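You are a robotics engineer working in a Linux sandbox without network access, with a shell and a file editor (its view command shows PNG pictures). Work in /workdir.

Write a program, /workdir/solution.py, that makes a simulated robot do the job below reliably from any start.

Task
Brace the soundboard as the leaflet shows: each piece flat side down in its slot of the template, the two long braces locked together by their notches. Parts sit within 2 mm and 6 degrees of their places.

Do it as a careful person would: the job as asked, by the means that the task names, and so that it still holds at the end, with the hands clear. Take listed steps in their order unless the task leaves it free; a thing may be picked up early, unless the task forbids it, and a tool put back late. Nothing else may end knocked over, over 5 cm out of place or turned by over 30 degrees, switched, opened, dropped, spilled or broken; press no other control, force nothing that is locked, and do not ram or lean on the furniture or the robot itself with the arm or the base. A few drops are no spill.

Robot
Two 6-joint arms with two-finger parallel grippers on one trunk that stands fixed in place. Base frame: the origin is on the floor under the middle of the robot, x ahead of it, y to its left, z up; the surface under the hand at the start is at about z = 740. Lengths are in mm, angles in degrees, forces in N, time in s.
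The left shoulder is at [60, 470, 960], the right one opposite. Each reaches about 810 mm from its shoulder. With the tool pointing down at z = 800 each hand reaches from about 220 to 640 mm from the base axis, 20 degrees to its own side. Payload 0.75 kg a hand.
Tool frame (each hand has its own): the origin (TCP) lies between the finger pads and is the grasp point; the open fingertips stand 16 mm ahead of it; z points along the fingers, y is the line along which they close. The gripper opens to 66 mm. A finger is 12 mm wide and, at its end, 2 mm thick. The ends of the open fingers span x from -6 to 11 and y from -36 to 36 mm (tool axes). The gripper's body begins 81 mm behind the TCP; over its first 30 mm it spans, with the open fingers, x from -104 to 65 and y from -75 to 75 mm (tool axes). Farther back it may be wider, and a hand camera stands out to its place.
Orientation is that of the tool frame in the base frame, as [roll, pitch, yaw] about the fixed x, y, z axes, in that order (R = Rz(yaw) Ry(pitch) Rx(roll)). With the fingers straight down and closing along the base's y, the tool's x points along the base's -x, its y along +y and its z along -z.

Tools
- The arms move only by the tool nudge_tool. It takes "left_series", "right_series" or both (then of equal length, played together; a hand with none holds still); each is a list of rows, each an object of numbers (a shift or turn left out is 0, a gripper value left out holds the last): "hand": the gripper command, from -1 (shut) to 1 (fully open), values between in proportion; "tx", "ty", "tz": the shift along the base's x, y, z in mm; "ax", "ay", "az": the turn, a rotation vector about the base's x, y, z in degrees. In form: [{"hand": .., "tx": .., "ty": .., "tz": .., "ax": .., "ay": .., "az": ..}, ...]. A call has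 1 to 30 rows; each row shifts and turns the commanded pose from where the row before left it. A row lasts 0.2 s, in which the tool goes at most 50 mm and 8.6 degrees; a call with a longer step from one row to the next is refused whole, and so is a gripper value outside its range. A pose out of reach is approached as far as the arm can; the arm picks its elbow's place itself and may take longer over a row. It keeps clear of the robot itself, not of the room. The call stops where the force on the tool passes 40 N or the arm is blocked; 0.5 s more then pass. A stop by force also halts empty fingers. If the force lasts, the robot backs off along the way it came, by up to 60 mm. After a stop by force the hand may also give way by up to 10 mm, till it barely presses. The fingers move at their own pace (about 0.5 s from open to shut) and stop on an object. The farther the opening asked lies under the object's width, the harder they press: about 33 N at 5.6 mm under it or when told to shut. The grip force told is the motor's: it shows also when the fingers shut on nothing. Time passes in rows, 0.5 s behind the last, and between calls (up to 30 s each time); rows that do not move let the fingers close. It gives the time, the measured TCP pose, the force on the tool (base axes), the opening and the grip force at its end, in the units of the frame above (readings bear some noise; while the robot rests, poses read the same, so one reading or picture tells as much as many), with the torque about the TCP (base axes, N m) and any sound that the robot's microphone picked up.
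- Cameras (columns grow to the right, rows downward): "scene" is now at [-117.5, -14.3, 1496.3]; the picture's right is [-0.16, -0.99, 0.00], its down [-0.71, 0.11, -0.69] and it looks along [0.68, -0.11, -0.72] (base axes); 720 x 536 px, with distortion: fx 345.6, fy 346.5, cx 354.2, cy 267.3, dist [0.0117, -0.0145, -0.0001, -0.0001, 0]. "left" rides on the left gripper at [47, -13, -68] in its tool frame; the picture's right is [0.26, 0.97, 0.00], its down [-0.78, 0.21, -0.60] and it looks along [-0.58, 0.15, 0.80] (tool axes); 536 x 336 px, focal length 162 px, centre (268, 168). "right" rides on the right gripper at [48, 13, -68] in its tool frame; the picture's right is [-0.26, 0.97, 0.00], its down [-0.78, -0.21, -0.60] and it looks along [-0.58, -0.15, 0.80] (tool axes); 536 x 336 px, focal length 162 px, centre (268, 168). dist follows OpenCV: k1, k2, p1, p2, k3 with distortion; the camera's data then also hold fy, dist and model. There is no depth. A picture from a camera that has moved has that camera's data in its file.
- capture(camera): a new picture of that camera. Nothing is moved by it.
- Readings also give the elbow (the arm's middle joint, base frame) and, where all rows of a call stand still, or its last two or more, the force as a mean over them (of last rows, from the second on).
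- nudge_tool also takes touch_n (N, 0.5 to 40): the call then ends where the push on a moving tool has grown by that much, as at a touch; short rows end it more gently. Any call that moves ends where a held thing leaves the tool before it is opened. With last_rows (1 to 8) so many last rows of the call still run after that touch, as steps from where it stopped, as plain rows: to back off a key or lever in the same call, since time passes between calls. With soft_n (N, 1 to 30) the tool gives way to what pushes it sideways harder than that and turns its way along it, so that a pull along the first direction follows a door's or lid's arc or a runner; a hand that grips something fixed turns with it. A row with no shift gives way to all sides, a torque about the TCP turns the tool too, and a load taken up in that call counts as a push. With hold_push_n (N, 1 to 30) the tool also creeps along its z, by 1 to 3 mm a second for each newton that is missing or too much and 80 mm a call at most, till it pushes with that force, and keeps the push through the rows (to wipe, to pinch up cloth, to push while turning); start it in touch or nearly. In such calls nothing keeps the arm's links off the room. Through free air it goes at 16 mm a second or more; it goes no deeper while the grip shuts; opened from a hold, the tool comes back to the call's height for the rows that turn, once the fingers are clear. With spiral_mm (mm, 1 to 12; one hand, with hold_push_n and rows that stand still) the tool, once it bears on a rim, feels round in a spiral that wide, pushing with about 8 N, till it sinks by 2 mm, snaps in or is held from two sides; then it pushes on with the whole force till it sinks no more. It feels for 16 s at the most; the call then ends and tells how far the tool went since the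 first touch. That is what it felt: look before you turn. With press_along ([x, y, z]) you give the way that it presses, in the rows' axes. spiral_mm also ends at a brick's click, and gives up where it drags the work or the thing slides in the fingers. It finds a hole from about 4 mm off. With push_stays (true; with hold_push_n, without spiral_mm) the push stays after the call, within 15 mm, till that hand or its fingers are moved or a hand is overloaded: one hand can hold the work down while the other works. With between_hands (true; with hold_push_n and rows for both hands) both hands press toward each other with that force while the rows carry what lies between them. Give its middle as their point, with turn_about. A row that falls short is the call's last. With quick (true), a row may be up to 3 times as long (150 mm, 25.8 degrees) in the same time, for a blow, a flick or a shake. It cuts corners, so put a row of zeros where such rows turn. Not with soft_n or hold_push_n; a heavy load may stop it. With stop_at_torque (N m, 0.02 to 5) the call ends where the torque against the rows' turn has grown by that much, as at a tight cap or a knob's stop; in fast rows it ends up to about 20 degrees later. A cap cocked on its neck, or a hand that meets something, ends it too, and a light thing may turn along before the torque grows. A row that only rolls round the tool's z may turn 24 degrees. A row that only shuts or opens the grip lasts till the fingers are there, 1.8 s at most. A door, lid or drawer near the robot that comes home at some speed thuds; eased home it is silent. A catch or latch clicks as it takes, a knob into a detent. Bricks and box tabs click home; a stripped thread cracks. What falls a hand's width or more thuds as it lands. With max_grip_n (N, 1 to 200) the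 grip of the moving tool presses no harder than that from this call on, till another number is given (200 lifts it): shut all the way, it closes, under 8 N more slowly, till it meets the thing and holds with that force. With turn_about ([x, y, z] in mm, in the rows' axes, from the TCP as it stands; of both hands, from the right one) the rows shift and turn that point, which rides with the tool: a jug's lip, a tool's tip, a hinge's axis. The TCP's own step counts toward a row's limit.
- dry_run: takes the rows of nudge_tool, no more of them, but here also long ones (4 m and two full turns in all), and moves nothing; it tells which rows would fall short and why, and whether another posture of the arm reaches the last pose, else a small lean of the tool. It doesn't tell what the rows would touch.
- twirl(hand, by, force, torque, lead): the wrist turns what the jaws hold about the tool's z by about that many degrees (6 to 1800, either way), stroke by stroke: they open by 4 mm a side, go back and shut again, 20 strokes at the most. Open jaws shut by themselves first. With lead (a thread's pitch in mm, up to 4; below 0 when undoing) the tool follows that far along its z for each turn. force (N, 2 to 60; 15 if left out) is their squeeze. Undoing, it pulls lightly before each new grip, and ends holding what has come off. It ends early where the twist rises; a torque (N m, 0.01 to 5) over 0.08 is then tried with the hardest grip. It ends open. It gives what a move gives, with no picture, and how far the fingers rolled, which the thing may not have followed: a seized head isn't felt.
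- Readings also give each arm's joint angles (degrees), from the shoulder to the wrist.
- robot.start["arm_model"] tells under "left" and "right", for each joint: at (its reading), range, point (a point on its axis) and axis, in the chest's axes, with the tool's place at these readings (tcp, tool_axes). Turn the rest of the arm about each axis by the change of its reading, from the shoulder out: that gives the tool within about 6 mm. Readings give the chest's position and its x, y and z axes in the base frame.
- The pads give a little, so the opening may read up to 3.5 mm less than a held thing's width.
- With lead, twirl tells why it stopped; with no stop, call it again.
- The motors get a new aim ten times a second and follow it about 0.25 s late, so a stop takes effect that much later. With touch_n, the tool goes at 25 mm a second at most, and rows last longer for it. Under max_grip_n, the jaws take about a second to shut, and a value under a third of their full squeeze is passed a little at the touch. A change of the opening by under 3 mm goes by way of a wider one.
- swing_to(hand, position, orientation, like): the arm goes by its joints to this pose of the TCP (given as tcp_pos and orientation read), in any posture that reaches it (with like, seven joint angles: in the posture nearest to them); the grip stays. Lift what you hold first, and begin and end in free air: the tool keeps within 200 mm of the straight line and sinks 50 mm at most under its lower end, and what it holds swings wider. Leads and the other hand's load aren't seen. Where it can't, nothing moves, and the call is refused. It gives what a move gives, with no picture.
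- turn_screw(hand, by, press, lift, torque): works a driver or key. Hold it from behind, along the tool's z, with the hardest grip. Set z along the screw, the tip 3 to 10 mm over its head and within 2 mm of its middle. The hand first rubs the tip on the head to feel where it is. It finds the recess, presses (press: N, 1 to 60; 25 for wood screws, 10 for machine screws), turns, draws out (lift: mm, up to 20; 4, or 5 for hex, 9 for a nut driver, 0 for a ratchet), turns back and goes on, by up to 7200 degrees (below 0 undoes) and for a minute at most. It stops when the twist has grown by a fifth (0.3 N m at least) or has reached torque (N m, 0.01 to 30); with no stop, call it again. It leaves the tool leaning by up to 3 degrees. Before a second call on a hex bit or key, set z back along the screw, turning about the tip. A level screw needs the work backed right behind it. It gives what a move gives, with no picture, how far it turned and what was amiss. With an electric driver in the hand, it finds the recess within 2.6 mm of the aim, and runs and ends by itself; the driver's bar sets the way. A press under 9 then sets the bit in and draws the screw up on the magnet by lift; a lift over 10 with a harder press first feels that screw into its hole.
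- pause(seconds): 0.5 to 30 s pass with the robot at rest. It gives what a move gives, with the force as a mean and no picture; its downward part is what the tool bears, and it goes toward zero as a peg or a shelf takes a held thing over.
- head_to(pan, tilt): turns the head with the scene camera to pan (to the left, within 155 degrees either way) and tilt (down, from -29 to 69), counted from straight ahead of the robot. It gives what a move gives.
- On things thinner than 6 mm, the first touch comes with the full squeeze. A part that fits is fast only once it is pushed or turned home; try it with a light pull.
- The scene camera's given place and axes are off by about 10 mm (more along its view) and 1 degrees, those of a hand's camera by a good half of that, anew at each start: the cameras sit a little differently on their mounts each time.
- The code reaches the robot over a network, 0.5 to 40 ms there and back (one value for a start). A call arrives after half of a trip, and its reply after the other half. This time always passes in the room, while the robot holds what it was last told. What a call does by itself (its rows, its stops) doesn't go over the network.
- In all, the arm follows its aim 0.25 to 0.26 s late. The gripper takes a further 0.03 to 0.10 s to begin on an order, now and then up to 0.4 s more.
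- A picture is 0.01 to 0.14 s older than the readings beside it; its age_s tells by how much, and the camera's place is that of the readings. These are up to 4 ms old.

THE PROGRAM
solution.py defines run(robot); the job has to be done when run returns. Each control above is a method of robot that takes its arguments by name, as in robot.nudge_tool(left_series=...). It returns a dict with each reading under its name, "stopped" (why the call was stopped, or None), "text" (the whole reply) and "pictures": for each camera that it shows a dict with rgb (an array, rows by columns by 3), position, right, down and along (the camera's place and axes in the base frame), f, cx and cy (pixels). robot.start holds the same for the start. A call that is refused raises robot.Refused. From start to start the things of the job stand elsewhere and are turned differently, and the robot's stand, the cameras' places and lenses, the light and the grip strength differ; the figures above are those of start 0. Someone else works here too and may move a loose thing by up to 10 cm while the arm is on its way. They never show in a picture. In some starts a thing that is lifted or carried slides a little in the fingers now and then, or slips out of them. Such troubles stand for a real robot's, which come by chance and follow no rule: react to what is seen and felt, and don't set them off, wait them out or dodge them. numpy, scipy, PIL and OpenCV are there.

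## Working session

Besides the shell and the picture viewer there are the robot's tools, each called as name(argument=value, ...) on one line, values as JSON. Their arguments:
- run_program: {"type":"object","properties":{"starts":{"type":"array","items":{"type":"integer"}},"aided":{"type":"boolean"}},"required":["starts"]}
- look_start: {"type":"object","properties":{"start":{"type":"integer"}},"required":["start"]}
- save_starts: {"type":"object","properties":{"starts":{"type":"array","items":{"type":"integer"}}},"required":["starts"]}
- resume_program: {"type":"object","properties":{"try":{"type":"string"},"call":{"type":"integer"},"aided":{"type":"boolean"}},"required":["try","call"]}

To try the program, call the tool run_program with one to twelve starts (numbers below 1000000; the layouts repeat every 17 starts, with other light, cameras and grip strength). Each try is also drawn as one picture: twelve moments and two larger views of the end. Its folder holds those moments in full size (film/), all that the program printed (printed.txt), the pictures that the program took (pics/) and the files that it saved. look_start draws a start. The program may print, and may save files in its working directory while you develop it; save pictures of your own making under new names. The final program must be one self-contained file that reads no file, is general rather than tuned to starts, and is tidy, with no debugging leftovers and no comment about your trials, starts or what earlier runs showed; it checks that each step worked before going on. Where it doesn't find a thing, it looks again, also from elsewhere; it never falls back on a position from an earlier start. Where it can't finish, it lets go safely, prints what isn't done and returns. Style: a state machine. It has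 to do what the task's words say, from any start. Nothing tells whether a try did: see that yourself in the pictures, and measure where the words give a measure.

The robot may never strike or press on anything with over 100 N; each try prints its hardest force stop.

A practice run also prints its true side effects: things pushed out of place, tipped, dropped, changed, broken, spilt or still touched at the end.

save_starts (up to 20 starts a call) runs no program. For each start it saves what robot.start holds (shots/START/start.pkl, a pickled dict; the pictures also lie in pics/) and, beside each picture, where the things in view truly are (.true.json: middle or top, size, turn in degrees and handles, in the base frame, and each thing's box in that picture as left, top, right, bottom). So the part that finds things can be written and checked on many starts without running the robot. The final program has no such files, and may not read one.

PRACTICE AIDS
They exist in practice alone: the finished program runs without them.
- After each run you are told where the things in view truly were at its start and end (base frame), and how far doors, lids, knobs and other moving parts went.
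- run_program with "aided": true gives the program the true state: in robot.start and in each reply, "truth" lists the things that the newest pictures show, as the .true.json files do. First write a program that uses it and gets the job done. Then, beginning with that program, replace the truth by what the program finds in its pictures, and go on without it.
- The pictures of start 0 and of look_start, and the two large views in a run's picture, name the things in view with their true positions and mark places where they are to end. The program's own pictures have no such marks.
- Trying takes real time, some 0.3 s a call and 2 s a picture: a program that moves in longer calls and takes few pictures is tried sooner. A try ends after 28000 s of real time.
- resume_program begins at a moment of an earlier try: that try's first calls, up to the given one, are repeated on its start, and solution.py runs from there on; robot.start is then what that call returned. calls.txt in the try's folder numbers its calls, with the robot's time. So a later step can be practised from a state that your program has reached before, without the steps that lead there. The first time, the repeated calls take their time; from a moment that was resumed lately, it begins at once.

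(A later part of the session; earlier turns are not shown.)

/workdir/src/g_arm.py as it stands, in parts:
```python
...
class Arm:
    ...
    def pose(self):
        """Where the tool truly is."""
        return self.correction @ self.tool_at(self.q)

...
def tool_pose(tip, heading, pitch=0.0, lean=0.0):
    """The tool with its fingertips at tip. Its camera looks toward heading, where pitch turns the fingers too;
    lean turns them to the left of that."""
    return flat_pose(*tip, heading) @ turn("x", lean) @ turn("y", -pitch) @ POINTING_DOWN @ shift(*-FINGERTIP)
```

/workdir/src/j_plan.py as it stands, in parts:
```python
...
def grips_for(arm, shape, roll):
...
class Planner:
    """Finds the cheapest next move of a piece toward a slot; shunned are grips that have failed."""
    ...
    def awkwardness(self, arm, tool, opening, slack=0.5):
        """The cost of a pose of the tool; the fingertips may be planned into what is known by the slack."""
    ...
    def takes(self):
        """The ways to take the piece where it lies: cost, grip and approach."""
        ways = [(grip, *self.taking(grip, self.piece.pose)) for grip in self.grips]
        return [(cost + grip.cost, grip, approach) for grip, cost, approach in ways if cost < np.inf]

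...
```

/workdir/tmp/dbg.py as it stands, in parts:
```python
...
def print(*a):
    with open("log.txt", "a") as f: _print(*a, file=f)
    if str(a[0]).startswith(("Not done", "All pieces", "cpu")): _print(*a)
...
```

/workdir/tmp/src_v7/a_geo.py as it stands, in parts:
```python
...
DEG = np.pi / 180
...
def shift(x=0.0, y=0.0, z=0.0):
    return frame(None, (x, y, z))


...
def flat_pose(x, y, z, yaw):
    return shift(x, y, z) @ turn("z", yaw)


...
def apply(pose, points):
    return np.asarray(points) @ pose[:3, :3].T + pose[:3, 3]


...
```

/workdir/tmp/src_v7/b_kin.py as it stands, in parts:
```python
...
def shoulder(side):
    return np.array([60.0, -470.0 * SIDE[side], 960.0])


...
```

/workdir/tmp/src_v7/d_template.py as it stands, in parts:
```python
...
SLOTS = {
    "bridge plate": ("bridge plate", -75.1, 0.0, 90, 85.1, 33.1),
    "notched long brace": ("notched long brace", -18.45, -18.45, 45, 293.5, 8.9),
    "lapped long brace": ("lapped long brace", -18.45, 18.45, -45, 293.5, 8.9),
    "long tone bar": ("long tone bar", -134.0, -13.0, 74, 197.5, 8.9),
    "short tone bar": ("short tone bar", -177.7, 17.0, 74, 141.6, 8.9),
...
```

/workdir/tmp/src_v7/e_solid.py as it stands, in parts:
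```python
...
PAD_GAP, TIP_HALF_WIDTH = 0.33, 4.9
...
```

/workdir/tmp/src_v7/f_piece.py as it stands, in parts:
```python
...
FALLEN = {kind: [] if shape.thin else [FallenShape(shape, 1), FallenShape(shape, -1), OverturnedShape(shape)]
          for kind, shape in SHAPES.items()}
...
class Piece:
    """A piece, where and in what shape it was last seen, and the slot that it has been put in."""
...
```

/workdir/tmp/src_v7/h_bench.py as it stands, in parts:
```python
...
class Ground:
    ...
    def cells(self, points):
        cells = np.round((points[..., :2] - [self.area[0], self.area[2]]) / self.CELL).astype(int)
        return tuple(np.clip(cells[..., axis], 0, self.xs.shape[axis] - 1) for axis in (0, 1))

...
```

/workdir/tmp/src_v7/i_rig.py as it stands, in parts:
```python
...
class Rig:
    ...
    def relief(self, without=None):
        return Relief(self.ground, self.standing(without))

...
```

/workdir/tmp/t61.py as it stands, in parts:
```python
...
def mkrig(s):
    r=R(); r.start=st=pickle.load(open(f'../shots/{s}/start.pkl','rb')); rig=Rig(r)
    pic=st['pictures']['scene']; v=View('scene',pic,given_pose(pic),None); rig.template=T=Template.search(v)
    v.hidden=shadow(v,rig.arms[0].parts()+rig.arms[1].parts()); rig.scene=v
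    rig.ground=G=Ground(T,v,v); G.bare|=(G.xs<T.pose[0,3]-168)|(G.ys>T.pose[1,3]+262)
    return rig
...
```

```bash
cd /workdir/tmp; cat > t62.py <<'E'
from t61 import *
for s in (15,0,6):
  rig=mkrig(s); T=rig.template; names=list(SLOTS); name=names[7]; x0,y0=T.pose[:2,3]
  print('layout',s,T.pose[:2,3].round())
  for dx in (190,150,110,70,0,-110,-150,-190):
    row=[]
    for dy in (240,160,80,0,-80,-160,-240):
        cell=''
        for yaw in (0,45,90,135):
            rig.pieces=[]
            x,y=x0+dx,y0+dy; z=rig.ground.fixed[rig.ground.cells(np.array([x,y,0.]))]
            if z>760: cell+='L'; continue
            p=Piece('finger brace',flat_pose(x,y,z,yaw)); p.shape=FALLEN['finger brace'][0]; rig.pieces.append(p)
            P=Planner.__new__(Planner); P.rig,P.piece,P.shape,P.relief=rig,p,p.shape,rig.relief(p); P.grips=[g for a in rig.arms for g in grips_for(a,p.shape,0)]
            ok=bool(P.takes())
            if not ok:
                spot=apply(p.pose,[0,0,7.])
                ok=2*any(P.awkwardness(a,tool_pose(spot,np.arctan2(*(spot-shoulder(a.side))[1::-1])/DEG,pi)@shift(-TIP_HALF_WIDTH),0)<np.inf for a in rig.arms for pi in (10,18,26,34,42,50))
            cell+='X.t'[ok]
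        row.append(cell)
    print('%5d'%dx,' '.join(row))
E
time python t62.py; cat ../src/e_solid.py
```

```text
layout 15 [548. -63.]
  190 XXXX XXXX XXXX XXXX XXXX LLLL ..tt
  150 .... XXXX XXXX XXXX .... .... ....
  110 .... .... XXXX ..tt ..tt .... ....
   70 .... .... .... .... .... .... ....
    0 .... .... .... .... .... .... ....
 -110 .... .... .... .... ..t. .... ....
 -150 .... ..t. .... .... .... .... ....
 -190 .... .... .... .... .... .... ....
layout 0 [ 505. -125.]
  190 XXXX XXXX XXXX tttt .... .... ....
  150 .... XXXX XXXX .... .... .... ....
  110 .... .... .... .... ...t .... ....
   70 .... .... .... .... .... .... ....
    0 .... .... .... .... .... .... ....
 -110 .... .... .... .... ..t. .... ....
 -150 .... ..t. .... .... .... .... ....
 -190 .... .... .... .... .... .... ....
layout 6 [554. -21.]
  190 XXXX XXXX XXXX XXXX XXXX XXXX ..tt
  150 .... tttt XXXX XXXX XXXX .... ....
  110 .... .... .t.. XXXX ..tt .... ....
   70 .... .... .... .... .... .... ....
    0 .... .... .... .... .... .... ....
 -110 .... .... .... .... ..t. .... ....
 -150 .... ..t. .... .... .... .... ....
 -190 .... .... .... .... .... .... ....
# ----------------------------------------------------------------------------
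# The shape of a hand and its arm, in convex parts
# ----------------------------------------------------------------------------

MOUNT = {"left": twist([47.7, -12.6, -68, -31.13, -23.97, 72.44]),
         "right": twist([47.5, 12.6, -67, -25.67, -33.37, 100.8])}
FINGERTIP = np.array([3.0, 0.0, 17.1])
PAD_GAP, TIP_HALF_WIDTH = 0.33, 4.9
# Cuts through a finger: z, least x, greatest x, thickness
FINGER_END = ((17.1, -1.95, 7.9, 1.9), (2.1, -4.4, 11.2, 7.6))
FINGER = (FINGER_END[0], (-34, -12, 17.5, 27), (-45, -18, 27, 29), (-81, -22, 24, 24))


def box(low, high):
    return np.array([[x, y, z] for x in (low[0], high[0]) for y in (low[1], high[1]) for z in (low[2], high[2])], float)


def finger_part(cuts, opening, sign):
    return np.array([[x, sign * (opening / 2 + PAD_GAP + y), z]
                     for z, x0, x1, thickness in cuts for x in (x0, x1) for y in (0, thickness)])


def finger_parts(opening):
    return [finger_part(cuts, opening, sign) for cuts in zip(FINGER, FINGER[1:]) for sign in (1, -1)]


def body_parts(side):
    """The fingers' rail, the bracket across it, the wrist and the camera."""
    return [box((-34, -77, -115), (34, 77, -81)), box((-106, -27, -150), (34, 27, -81)),
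            box((-45, -45, -230), (45, 45, -135)), apply(MOUNT[side], box((-21, -21, -25), (21, 21, 0)))]


def arm_parts(side, q):
    _, elbow, wrist, _ = links(side, q)
    return [apply(elbow, box((-45, -40, -45), (FOREARM + 20, 40, 45))),
            apply(elbow @ turn("y", 90 - q[2]), box((-ELBOW_OFFSET - 40, -55, -UPPER_ARM), (0, 55, 20)))]


def filled(corners, counts):
    """A lattice of points through a part with eight corners."""
    points = corners.reshape(2, 2, 2, 3)
    for axis, count in enumerate(counts):
        points = np.linspace(points.take(0, axis), points.take(1, axis), count, axis=axis)
    return points.reshape(-1, 3)


@lru_cache(maxsize=200)
def finger_points(opening):
    return np.vstack([filled(finger_part(FINGER_END, opening, sign), (6, 5, 2)) for sign in (1, -1)]
                     + [filled(part, (6, 4, 3)) for part in finger_parts(opening)[:4]])


@lru_cache(maxsize=2)
def body_points(side):
    return np.vstack([filled(*part) for part in zip(body_parts(side), ((6, 13, 2), (12, 5, 2), (4, 4, 3), (3, 7, 2)))])


def hand_points(side, opening):
    return np.vstack([finger_points(opening), body_points(side)])


def shadow(view, parts):
    """The pixels that these parts, given in the base frame, may cover."""
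    mask = np.zeros(view.hidden.shape, np.uint8)
    for corners in parts:
        local = apply(inverse(view.pose), filled(corners, (6, 6, 6)))
        local = local[local[:, 2] > 3]
        if len(local) > 2:
            cv2.fillConvexPoly(mask, cv2.convexHull(np.int32(view.lens(local) * 8 - 4)), 1, shift=3)
    return cv2.dilate(mask, np.ones((5, 5))).astype(np.float32)


def fingertip_edges(view, opening, reach):
    """Points of the fingertips' outline, where a view posed in the tool's frame shows them, and the normals."""
    found = []
    for sign in (1, -1):
        corners = finger_part(FINGER_END, opening, sign)
        pixels = view.project(corners)
        hull = ConvexHull(pixels).vertices
        for a, b in zip(hull, np.roll(hull, -1)):
            length = norm(pixels[b] - pixels[a])
            if min(a, b) > 3 or a ^ b not in (1, 2, 4) or length < 5:
                continue
            points = corners[a] + np.linspace(0.2, 0.8, int(length / 2))[:, None] * (corners[b] - corners[a])
            normal = (pixels[b] - pixels[a])[::-1] * [1, -1] / length
            places = np.arange(-reach - 1, reach + 1.01, 0.25)
            green = sample(view.rgb[..., 1], view.project(points)[:, None] + places[:, None] * normal)
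            place, height = strongest_step(green[:, 4:] - green[:, :-4], places[2:-2], reach)
            found += [(p, view.project(p) + d * normal, normal) for p, d in zip(points[height > 8], place[height > 8])]
    return [np.array(column) for column in zip(*found)] if len(found) > 15 else None


def behind_box(low, high, eye, points):
    """Whether a box lies between the eye and each point, all in the box's frame."""
    rays = points - eye
    cuts = (np.array([low, high])[:, None] - eye) / np.where(abs(rays) < 1e-9, 1e-9, rays)
    return np.maximum(cuts.min(0).max(1), 0) < np.minimum(cuts.max(0).min(1), 1)


real	1m55.892s
user	1m54.987s
sys	0m0.247s
```

```bash
cd /workdir; wc -l src/*.py; cat src/k_skill.py
```

```text
   109 src/a_geo.py
    46 src/b_kin.py
   141 src/c_view.py
   208 src/d_template.py
    99 src/e_solid.py
   282 src/f_piece.py
   292 src/g_arm.py
   159 src/h_bench.py
   191 src/i_rig.py
   291 src/j_plan.py
   420 src/k_skill.py
   240 src/l_job.py
  2478 total
# ----------------------------------------------------------------------------
# Finding out exactly how a piece lies
# ----------------------------------------------------------------------------

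LYING = spread_of(4, 4, 0.7, 1, 0.3, 4)
ANYHOW = spread_of(4, 4, 4, 8, 5, 5)
IN_HAND = spread_of(3, 0.4, 1.5, 0.8, 3, 0.5)
IN_SLOT = spread_of(2, 2, 2, 5, 2, 2)


class Lost(Trouble):
    """A piece isn't where it was thought to be."""

    def __init__(self, piece):
        super().__init__(f"the {piece.kind} isn't where it should be")


def measure(rig, piece, views, expected, spread):
    """The piece's pose by these views, searched for about the expected one."""
    shape, others = piece.shape, rig.neighbours(piece)
    fit = Fit(shape, views, expected, expected, spread, others)
    for seed in range(2):
        if fit.share > 0.85:
            break
        start = settle(shape, views, expected, spread * (1 + 2 * seed), seed=seed)[0]
        fit = max(fit, Fit(shape, views, start, expected, spread, others), key=lambda each: each.worth)
    return fit


def sure(fit, piece):
    if fit.share < 0.55:
        raise Lost(piece)
    return fit


def another_view(rig, piece, spread, views):
    """These views and, where there is a place for it, one more from elsewhere."""
    arm = rig.nearest(piece.pose[:3, 3])
    rig.park(rig.other(arm))
    view = rig.view_of(arm, piece, spread, lambda camera: all(norm(camera.eye - other.eye) > 70 for other in views))
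    return views + [view] if view else views


def credible(fit, relief):
    """Whether much of the outline shows in two views, round something of wood that stands out from all that is known."""
    shape, hits, ground = fit.shape, sorted(map(len, fit.hits)), relief.ground
    core = apply(fit.pose, shape.bulk.reshape(-1, 2, 3).mean(1) * [1, 0.4, 1])
    heights = np.where(relief.known > ground.fixed, relief.known, ground.floor)
    return (fit.worth > 0.72 and hits[-2:][0] > 0.35 * len(shape.plain.points)
            and shape.merit(fit.views, fit.pose[None])[0] > 0.3 and np.percentile(relief.over(heights, core), 35) > -0.8)


def hunt(rig, piece, places):
    """Look closely for a piece over these places, however it may lie; whether it is there."""
    views, fits, relief, before = [], [], rig.relief(piece), (piece.shape, piece.pose)
    for _ in range(3):
        views = another_view(rig, piece, ANYHOW, views)
    for piece.shape in looks(piece.kind) if views else ():
        found = candidates(piece.shape, views + [rig.scene], places, stances(piece.shape), 4)
        fits += [measure(rig, piece, views, pose, ANYHOW) for pose, merit in found if merit > 0.15]
    for rank, fit in enumerate(sorted(fits, key=lambda fit: -fit.worth)):
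        piece.shape, piece.pose = fit.shape, fit.pose
        if not rank and fit.worth > 0.8 and not credible(fit, relief):
            views = another_view(rig, piece, fit.spread, views)
            fit = measure(rig, piece, views, fit.pose, ANYHOW)
        if credible(fit, relief):
            piece.lies_as(fit, shoulder(rig.nearest(fit.pose[:3, 3]).side))
            piece.views, piece.tumbled = views, False
            return True
    piece.shape, piece.pose = before
    return False


def from_the_side(piece, camera):
    x, y, z = apply(inverse(piece.pose), camera.eye)
    return abs(y) > max(0.6 * z, 1.2 * abs(x))


def examine(rig, piece):
    """Look closely at a piece, and find which way a long brace lies; whether it lies about as was thought."""
    arm, notch = rig.nearest(piece.pose[:3, 3]), piece.shape.notch
    rig.park(rig.other(arm))
    view = rig.view_of(arm, piece, LYING, lambda camera: not notch or from_the_side(piece, camera))
    if not view:
        return False
    fits = [measure(rig, piece, [view], piece.pose @ turn("z", yaw), LYING) for yaw in ((0, 180) if notch else (0,))]
    fit = max(fits, key=lambda each: each.worth)
    if fit.share > 0.82:
        piece.pose, piece.views = fit.pose, [view]
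    return fit.share > 0.82


def tell_apart(rig, piece):
    """See whether this long brace has its notch on top or below; the other one is of the other kind."""
    def shows_notch(camera):
        return from_the_side(piece, camera) and camera.sees(notch_pixels(camera, piece.pose)).all()

    view = next(filter(shows_notch, piece.views), None) or rig.view_of(rig.nearest(piece.pose[:3, 3]), piece, LYING, shows_notch)
    if not view:
        raise Trouble("the notch can't be looked at")
    view = sure(measure(rig, piece, [view], piece.pose, spread_of(*[0.01] * 6)), piece).views[0]
    above, below = notch_contrasts(view, piece.pose)
    for other in rig.pieces:
        if other.shape.notch:
            other.kind = "notched long brace" if (above > below) == (other is piece) else "lapped long brace"
            other.shape, other.told_apart = SHAPES[other.kind], True


def inspect(rig, arm, second_view=lambda spread: None):
    """Measure how the piece lies in the hand, by the hand's own camera and a second view."""
    piece, own = arm.load, rig.look(arm)
    arm.adopt(own)
    expected = piece.pose = arm.pose @ arm.hold
    fit = measure(rig, piece, [own], expected, IN_HAND)
    view = second_view(fit.spread)
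    if view:
        fit = measure(rig, piece, [own, view], expected, IN_HAND)
    arm.adopt(sure(fit, piece).views[0])
    piece.pose, arm.hold = fit.pose, inverse(arm.pose) @ fit.pose


def overturned(rig, piece, fit):
    """Whether the views of a poor fit are better explained by the piece lying flat side up."""
    return fit.share < 0.85 and any(Fit(shape, fit.views, fit.pose, fit.pose, IN_SLOT, rig.neighbours(piece)).worth > fit.worth + 0.1
                                    for shape in FALLEN[piece.kind][2:])


def seated(rig, piece, goal, views, most_roll):
    """Whether a piece lies flat on the floor of its slot; more views are taken till that is clear."""
    for more in (2, 1, 0):
        fit = measure(rig, piece, views, goal, IN_SLOT)
        along, across, heights, roll = misfit(piece.shape, fit.pose, goal)
        debug_check(piece, fit, goal, max(along, across), heights)
        clear = fit.share > 0.55 and (piece.shape.blur(fit.spread) < 0.75 or not more)
        if clear and max(along, across) < 1.8 and heights[-1] < 1.4 and roll < most_roll:
            if overturned(rig, piece, fit):
                raise Lost(piece)
            piece.pose = goal
            return True
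        if more:
            views = another_view(rig, piece, fit.spread if fit.share > 0.55 else IN_SLOT, views)
    piece.pose, piece.views = sure(fit, piece).pose, views
    return False


# ----------------------------------------------------------------------------
# Handling a piece
# ----------------------------------------------------------------------------

def backed(tool, distance):
    """The tool that far back from its place, as near to straight up as the lean of its fingers allows."""
    return shift(*distance * unit(-DOWN - tool[2, 1] * tool[:3, 1])) @ tool


def come_over(rig, piece, arm, tool, opening=FULLY_OPEN):
    """Bring a hand over its place on a piece, and measure the piece again with that hand's own camera."""
    rig.park(rig.other(arm))
    if opening < arm.opening - 3:
        arm.set_fingers(opening)
    rig.travel(arm, raised(piece.pose @ tool, 30))
    spread = ANYHOW if piece.views[1:] else LYING
    fit = sure(measure(rig, piece, piece.views + [rig.look(arm)], piece.pose, spread), piece)
    if len(fit.hits[-1]) < 0.5 * fit.shown[-1]:
        raise Lost(piece)
    arm.adopt(fit.views[-1])
    piece.pose, piece.views = fit.pose, []


def close_on(rig, piece, grip, approach):
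    """Lower the fingers from over a piece, and shut them on it."""
    arm, tool, relief = grip.arm, piece.pose @ approach.tool, rig.relief(piece)
    arm.set_fingers(approach.opening)
    sunk = max(-relief.over(relief.known, apply(tool, finger_points(approach.opening))).min(), 0)
    arm.glide(backed(tool, 16), within=1.5)
    arm.glide(raised(tool, sunk), pace=4, within=0.9 if grip.low else 1.3, tries=3)
    if sunk:
        arm.press([(tool, NO_FORCE, 3), (tool, 1.5 * DOWN, 2)])
    debug("grasp", rig, arm, tool)
    if not -2.3 < arm.astray(tool)[2] - sunk < (1.6 if grip.low else 3):
        raise Trouble(f"the fingers don't get to their place on the {piece.kind}")
    arm.set_fingers(0)
    arm.span = grip.span
    debug("shut", rig, arm, tool)
    if not arm.grips():
        raise Trouble(f"the fingers missed the {piece.kind}")
    seen = offset(approach.tool, inverse(piece.pose) @ arm.pose)
    arm.hold = inverse(grip.pose @ twist(seen * [1, 0, 1, 0, 1, 0]))


def take(rig, piece, move):
    grip, arm = move.grip, move.grip.arm
    come_over(rig, piece, arm, move.approach.tool, move.approach.opening if grip.by_ends else FULLY_OPEN)
    close_on(rig, piece, grip, move.approach)
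    arm.load, piece.shape = piece, piece.shape.plain
    arm.rise(15)


def hand_over(rig, move, slot):
    """Hold a fallen piece out for the other hand, which takes it by its sides; gives that hand's move."""
    giver, taker, piece = move.grip.arm, rig.other(move.grip.arm), move.grip.arm.load
    rig.park(taker)
    rig.travel(giver, move.goal @ inverse(giver.hold))
    inspect(rig, giver)
    upright = Piece(piece.kind, piece.pose @ inverse(piece.shape.as_upright))
    move = Planner(rig, upright, slot).best(giver)[1]
    if not move:
        raise Trouble(f"the {taker.side} hand can't take the {piece.kind} over")
    rig.travel(taker, backed(upright.pose @ move.approach.tool, 45))
    taker.adopt(rig.look(taker))
    try:
        close_on(rig, upright, move.grip, move.approach)
        taker.load, giver.load, piece.shape = piece, None, upright.shape
    finally:
        empty = giver if taker.load else taker
        empty.set_fingers(piece.shape.height + 2 * TAKING_GAP)
        empty.glide(empty.pose @ shift(z=-45), pace=4)
        empty.set_fingers(FULLY_OPEN)
    return move


def steady(rig, piece, arm, stations):
    """Hold a piece upright in its slot while the other hand works at these poses; whether there was room for that."""
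    way = Planner(rig, piece, piece.slot).steadying(arm, stations)
    path = way and rig.route(arm, raised(piece.pose @ way[1].tool, 30), rig.relief())
    if path:
        arm.move(path)
        arm.adopt(rig.look(arm))
        close_on(rig, piece, *way)
    return bool(path)


def withdraw(arm, lean=0):
    """Take the hand off a piece; fingers that lean go out along themselves first."""
    if lean:
        arm.glide(arm.pose @ shift(z=-12), pace=2)
    arm.rise(22)
    arm.set_fingers(FULLY_OPEN)


def let_go(arm, pose=None, gap=LEAVING_GAP):
    """Open the fingers on a piece that will come to rest at this pose."""
    arm.set_fingers(arm.span + gap)
    if arm.load:
        debug("opened", arm.rig, arm, pose)
        arm.load.pose, arm.load = pose, None


def set_down(rig, move):
    arm, piece = move.grip.arm, move.grip.arm.load
    tool = move.goal @ tipped(piece.shape, move.lean) @ inverse(arm.hold)
    rig.park(rig.other(arm))
    rig.travel(arm, raised(tool, 14))
    arm.adopt(rig.look(arm))
    arm.glide(raised(tool, 6), pace=3, within=1.5)
    arm.press([(tool, NO_FORCE, 7), (tool, 2.5 * DOWN, 4)])
    debug("down", rig, arm, move.goal)
    arm.ease()
    let_go(arm, move.goal)
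    if piece.shape.fallen and move.lean:
        piece.pose, piece.shape, piece.tumbled = move.goal @ piece.shape.standing_at, SHAPES[piece.kind], True
    withdraw(arm, move.lean)


def press_home(rig, piece, goal, arm, touch):
    """Bear on a piece that is nearly in its slot with the shut fingertips, and draw it the rest of the way."""
    come_over(rig, piece, arm, touch.tool)
    tool = piece.pose @ touch.tool
    step = (apply(goal, touch.spot) - apply(piece.pose, touch.spot)) * [1, 1, 0]
    if misfit(piece.shape, piece.pose, goal)[3] > 10:
        step = 0.65 * (step @ goal[:3, 1]) * goal[:3, 1]
    arm.set_fingers(0)
    arm.glide(raised(tool, 5), pace=4, within=1)
    arm.press([(tool, NO_FORCE, 6), (tool, 2.5 * DOWN, 3)])
    debug("touch", rig, arm, tool)
    force = 2.5 * DOWN
    if norm(step) > 0.6:
        force = arm.slide(tool, arm.astray(tool) * [1, 1, 0] + step + 0.8 * unit(step), unit(step), force)
    arm.press([(arm.pushing[0], force + 4.5 * DOWN, 4)])
    debug("drawn", rig, arm, tool)
    arm.ease()
    withdraw(arm)


class Insertion:
    """Dips a corner of a piece into its slot, slides it into the slot's corner, and lays the piece flat."""

    def __init__(self, rig, move, attempt):
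        self.rig, self.arm, self.goal, self.last_lean = rig, move.grip.arm, move.goal, move.lean
        self.shape, self.attempt, self.steadied = self.arm.load.shape, attempt, False
        relief = rig.relief()
        rooms = {way: self.room(way, relief) for way in dips(self.shape, inverse(self.arm.hold), move.lean)}
        ways = [way for way in rooms if rooms[way] > 2] or [way for way in rooms if rooms[way] > -3]
        if not ways:
            raise Trouble(f"the {self.arm.load.kind} can't be put in from this grip")
        pointing = 0 if self.shape.thin else (self.goal @ inverse(self.arm.hold))[:3, 2] @ self.goal[:3, 0]
        ways.sort(key=lambda way: -min(rooms[way], 25) - 40 * pointing * np.sign(way[1]))
        if self.shape.notch == "down":
            ways = [max(ways, key=lambda way: norm(self.tool(*way)[:3, 3] - shoulder(rig.other(self.arm).side)))]
        self.lean, self.pitch = ways[attempt % len(ways)]
        self.along, self.across = np.copysign(1, self.pitch) * self.goal[:3, 0], -np.sign(self.lean) * self.goal[:3, 1]
        self.stations = [self.tool(lean, self.pitch, height=height) for lean in (self.lean, move.lean) for height in (0, 23)]
        self.arm.goal = self.goal  # debug

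    def room(self, way, relief):
        """The room that this way of dipping leaves the joints; less where the fingers come close to other pieces."""
        low, high = self.tool(*way, (1, 1), 1), self.tool(*way, (2, 2), 13)
        close = relief.over(relief.known, apply(low, finger_points(self.arm.opening + 3))).min() < -0.5
        return min(self.arm.solve(low)[1], self.arm.solve(high)[1], 1 if close else np.inf)

    def tool(self, lean, pitch, inward=(0, 0), height=0.0):
        """The tool's pose with the piece tipped, and that far from touching the slot's end and its side."""
        end, side = inward + SLOT_DEPTH * np.tan(np.abs([pitch, lean]) * DEG) - SLOT_PLAY
        at = shift(-np.sign(pitch) * end, np.sign(lean) * side, height)
        return self.goal @ at @ tipped(self.shape, lean, pitch) @ inverse(self.arm.hold)

    def hover(self, inward, rim):
        """Bring the piece over the rim, and measure it there."""
        rig, arm = self.rig, self.arm
        rig.park(rig.other(arm))
        rig.travel(arm, self.tool(self.lean, self.pitch, inward, rim + 7))
        inspect(rig, arm, lambda spread: rig.view_of(rig.other(arm), arm.load, spread, stations=self.stations))

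    def land(self, inward, rim, floor, weights):
        """Lower the piece with the least weight that gets it down, and slide it to the side.
        Gives the pose and the force that hold it there."""
        arm = self.arm
        arm.glide(self.tool(self.lean, self.pitch, inward, rim + 3), pace=3, within=0.8)
        debug("hover", self.rig, arm, self.goal)
        if self.shape.thin:
            arm.contact = apply(arm.hold, low_corner(self.shape, self.lean, self.pitch))
        down, step = self.tool(self.lean, self.pitch, inward, floor), inward[1] * self.across
        stations = [(down, NO_FORCE, int(rim - floor) + 5)]
        for weight in weights:
            arm.press(stations + [(down, weight * DOWN, 3)])
            debug("landed", self.rig, arm, self.goal)
            stations = []
            if arm.astray(down)[2] < 0.5:
                break
        return arm.slid(down, step), arm.slide(down, step + 0.2 * self.across, self.across, weight * DOWN)

    def lay_thin(self):
        """Lead one end into the slot's end. The piece then turns flat between the fingers as they come down."""
        self.hover((3.5, 2.2), SLOT_DEPTH)
        arm, force = self.arm, self.land((3.5, 2.2), SLOT_DEPTH, 0.3, (0.5, 1.2, 2))[1]
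        level = self.tool(0, self.pitch, (3.5, 0))
        arm.press([(level, force + 1.5 * self.across, 6)])
        force = arm.slide(level, 3.7 * self.along, self.along, force)
        if not arm.grips():
            raise Trouble(f"the {arm.load.kind} has turned over in the fingers")
        arm.contact = FINGERTIP
        tool = self.tool(0, self.pitch, (THIN_DIP * np.tan(abs(self.pitch) * DEG / 2), 0))
        tool = raised(tool, FLOOR_Z + SLOT_DEPTH - apply(tool, finger_points(arm.opening))[:, 2].min())
        force = force * [1, 1, 0] + 4 * DOWN + 2 * self.along
        arm.press([(tool, force, 9), (tool, force + 2 * DOWN, 3)])
        debug("flat", self.rig, arm, tool @ arm.hold)

    def into_corner(self):
        self.hover((3, 1.8), SLOT_DEPTH)
        arm, (beside_wall, force) = self.arm, self.land((3, 1.8), SLOT_DEPTH, 0.3, [3])
        force = arm.slide(beside_wall, 3.2 * self.along, self.along, force)
        flat = self.tool(self.last_lean and self.lean, 0)
        if self.last_lean:
            arm.press([(flat, force + 2 * DOWN, 8), (flat, 4 * DOWN + (force @ self.across + 1) * self.across, 3)])
        else:
            arm.press([(flat, force + 2 * DOWN + self.along + 1.5 * self.across, 8), (flat, 6 * DOWN, 3)])
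        debug("flat", self.rig, arm, self.goal)
        if not self.is_in():
            raise Trouble(f"the {arm.load.kind} didn't go in")

    def over_notch(self):
        """Lead the lapped brace into the other's notch, feel along till its own takes, and work it down."""
        rig, arm = self.rig, self.arm
        self.hover((0, 1.2), 2 * NOTCH_DEPTH)
        self.steadied = self.attempt < 3 and steady(rig, rig.long_brace("up"), rig.other(arm), self.stations)
        beside_wall, force = self.land((0, 1.2), 2 * NOTCH_DEPTH, 2, [2])

        def sunk():
            return arm.astray(beside_wall)[2] < 2.7

        for along in (0, 1.2, -1.2, 2.4, -2.4, 0):
            if not sunk():
                way = np.sign(along - arm.astray(beside_wall) @ self.along) * self.along
                arm.slide(beside_wall, along * self.along, way, force, sunk)
        if not sunk():
            raise Trouble("the notches don't meet")
        flat = self.tool(0, 0)
        ways = (-0.6 * self.across, self.along, 0.6 * self.across, -self.along)
        arm.press([(flat, 5 * DOWN + 1.5 * self.across, 8)]
                  + [(arm.slid(flat, way), 4 * DOWN + (5 if self.steadied else 3) * way, 4) for way in ways] + [(flat, 6 * DOWN, 3)])
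        debug("flat", rig, arm, self.goal)

    def is_in(self):
        """Whether the low edge is seen inside the slot, so that the piece may be let go."""
        rig, arm = self.rig, self.arm
        inspect(rig, arm, lambda spread: rig.look(rig.other(arm)))
        debug("seen", rig, arm, self.goal)
        along, across, heights, _ = misfit(self.shape, arm.load.pose, self.goal)
        if self.last_lean:
            return heights[0] < 1.4 and heights[1] < 2.2 and along < 2.2 and across < 1.8 + abs(self.last_lean) / 25
        return heights[-1] < 2 and across < 1.8 and along < 3.5

    def release(self):
        self.arm.ease()
        let_go(self.arm, self.goal)

    def run(self):
        arm = self.arm
        if self.shape.thin:
            self.lay_thin()
        elif self.shape.notch == "down":
            self.over_notch()
        else:
            self.into_corner()
        self.release()
        withdraw(arm, self.last_lean)
        if self.steadied:
            let_go(self.rig.other(arm))
            withdraw(self.rig.other(arm))
```

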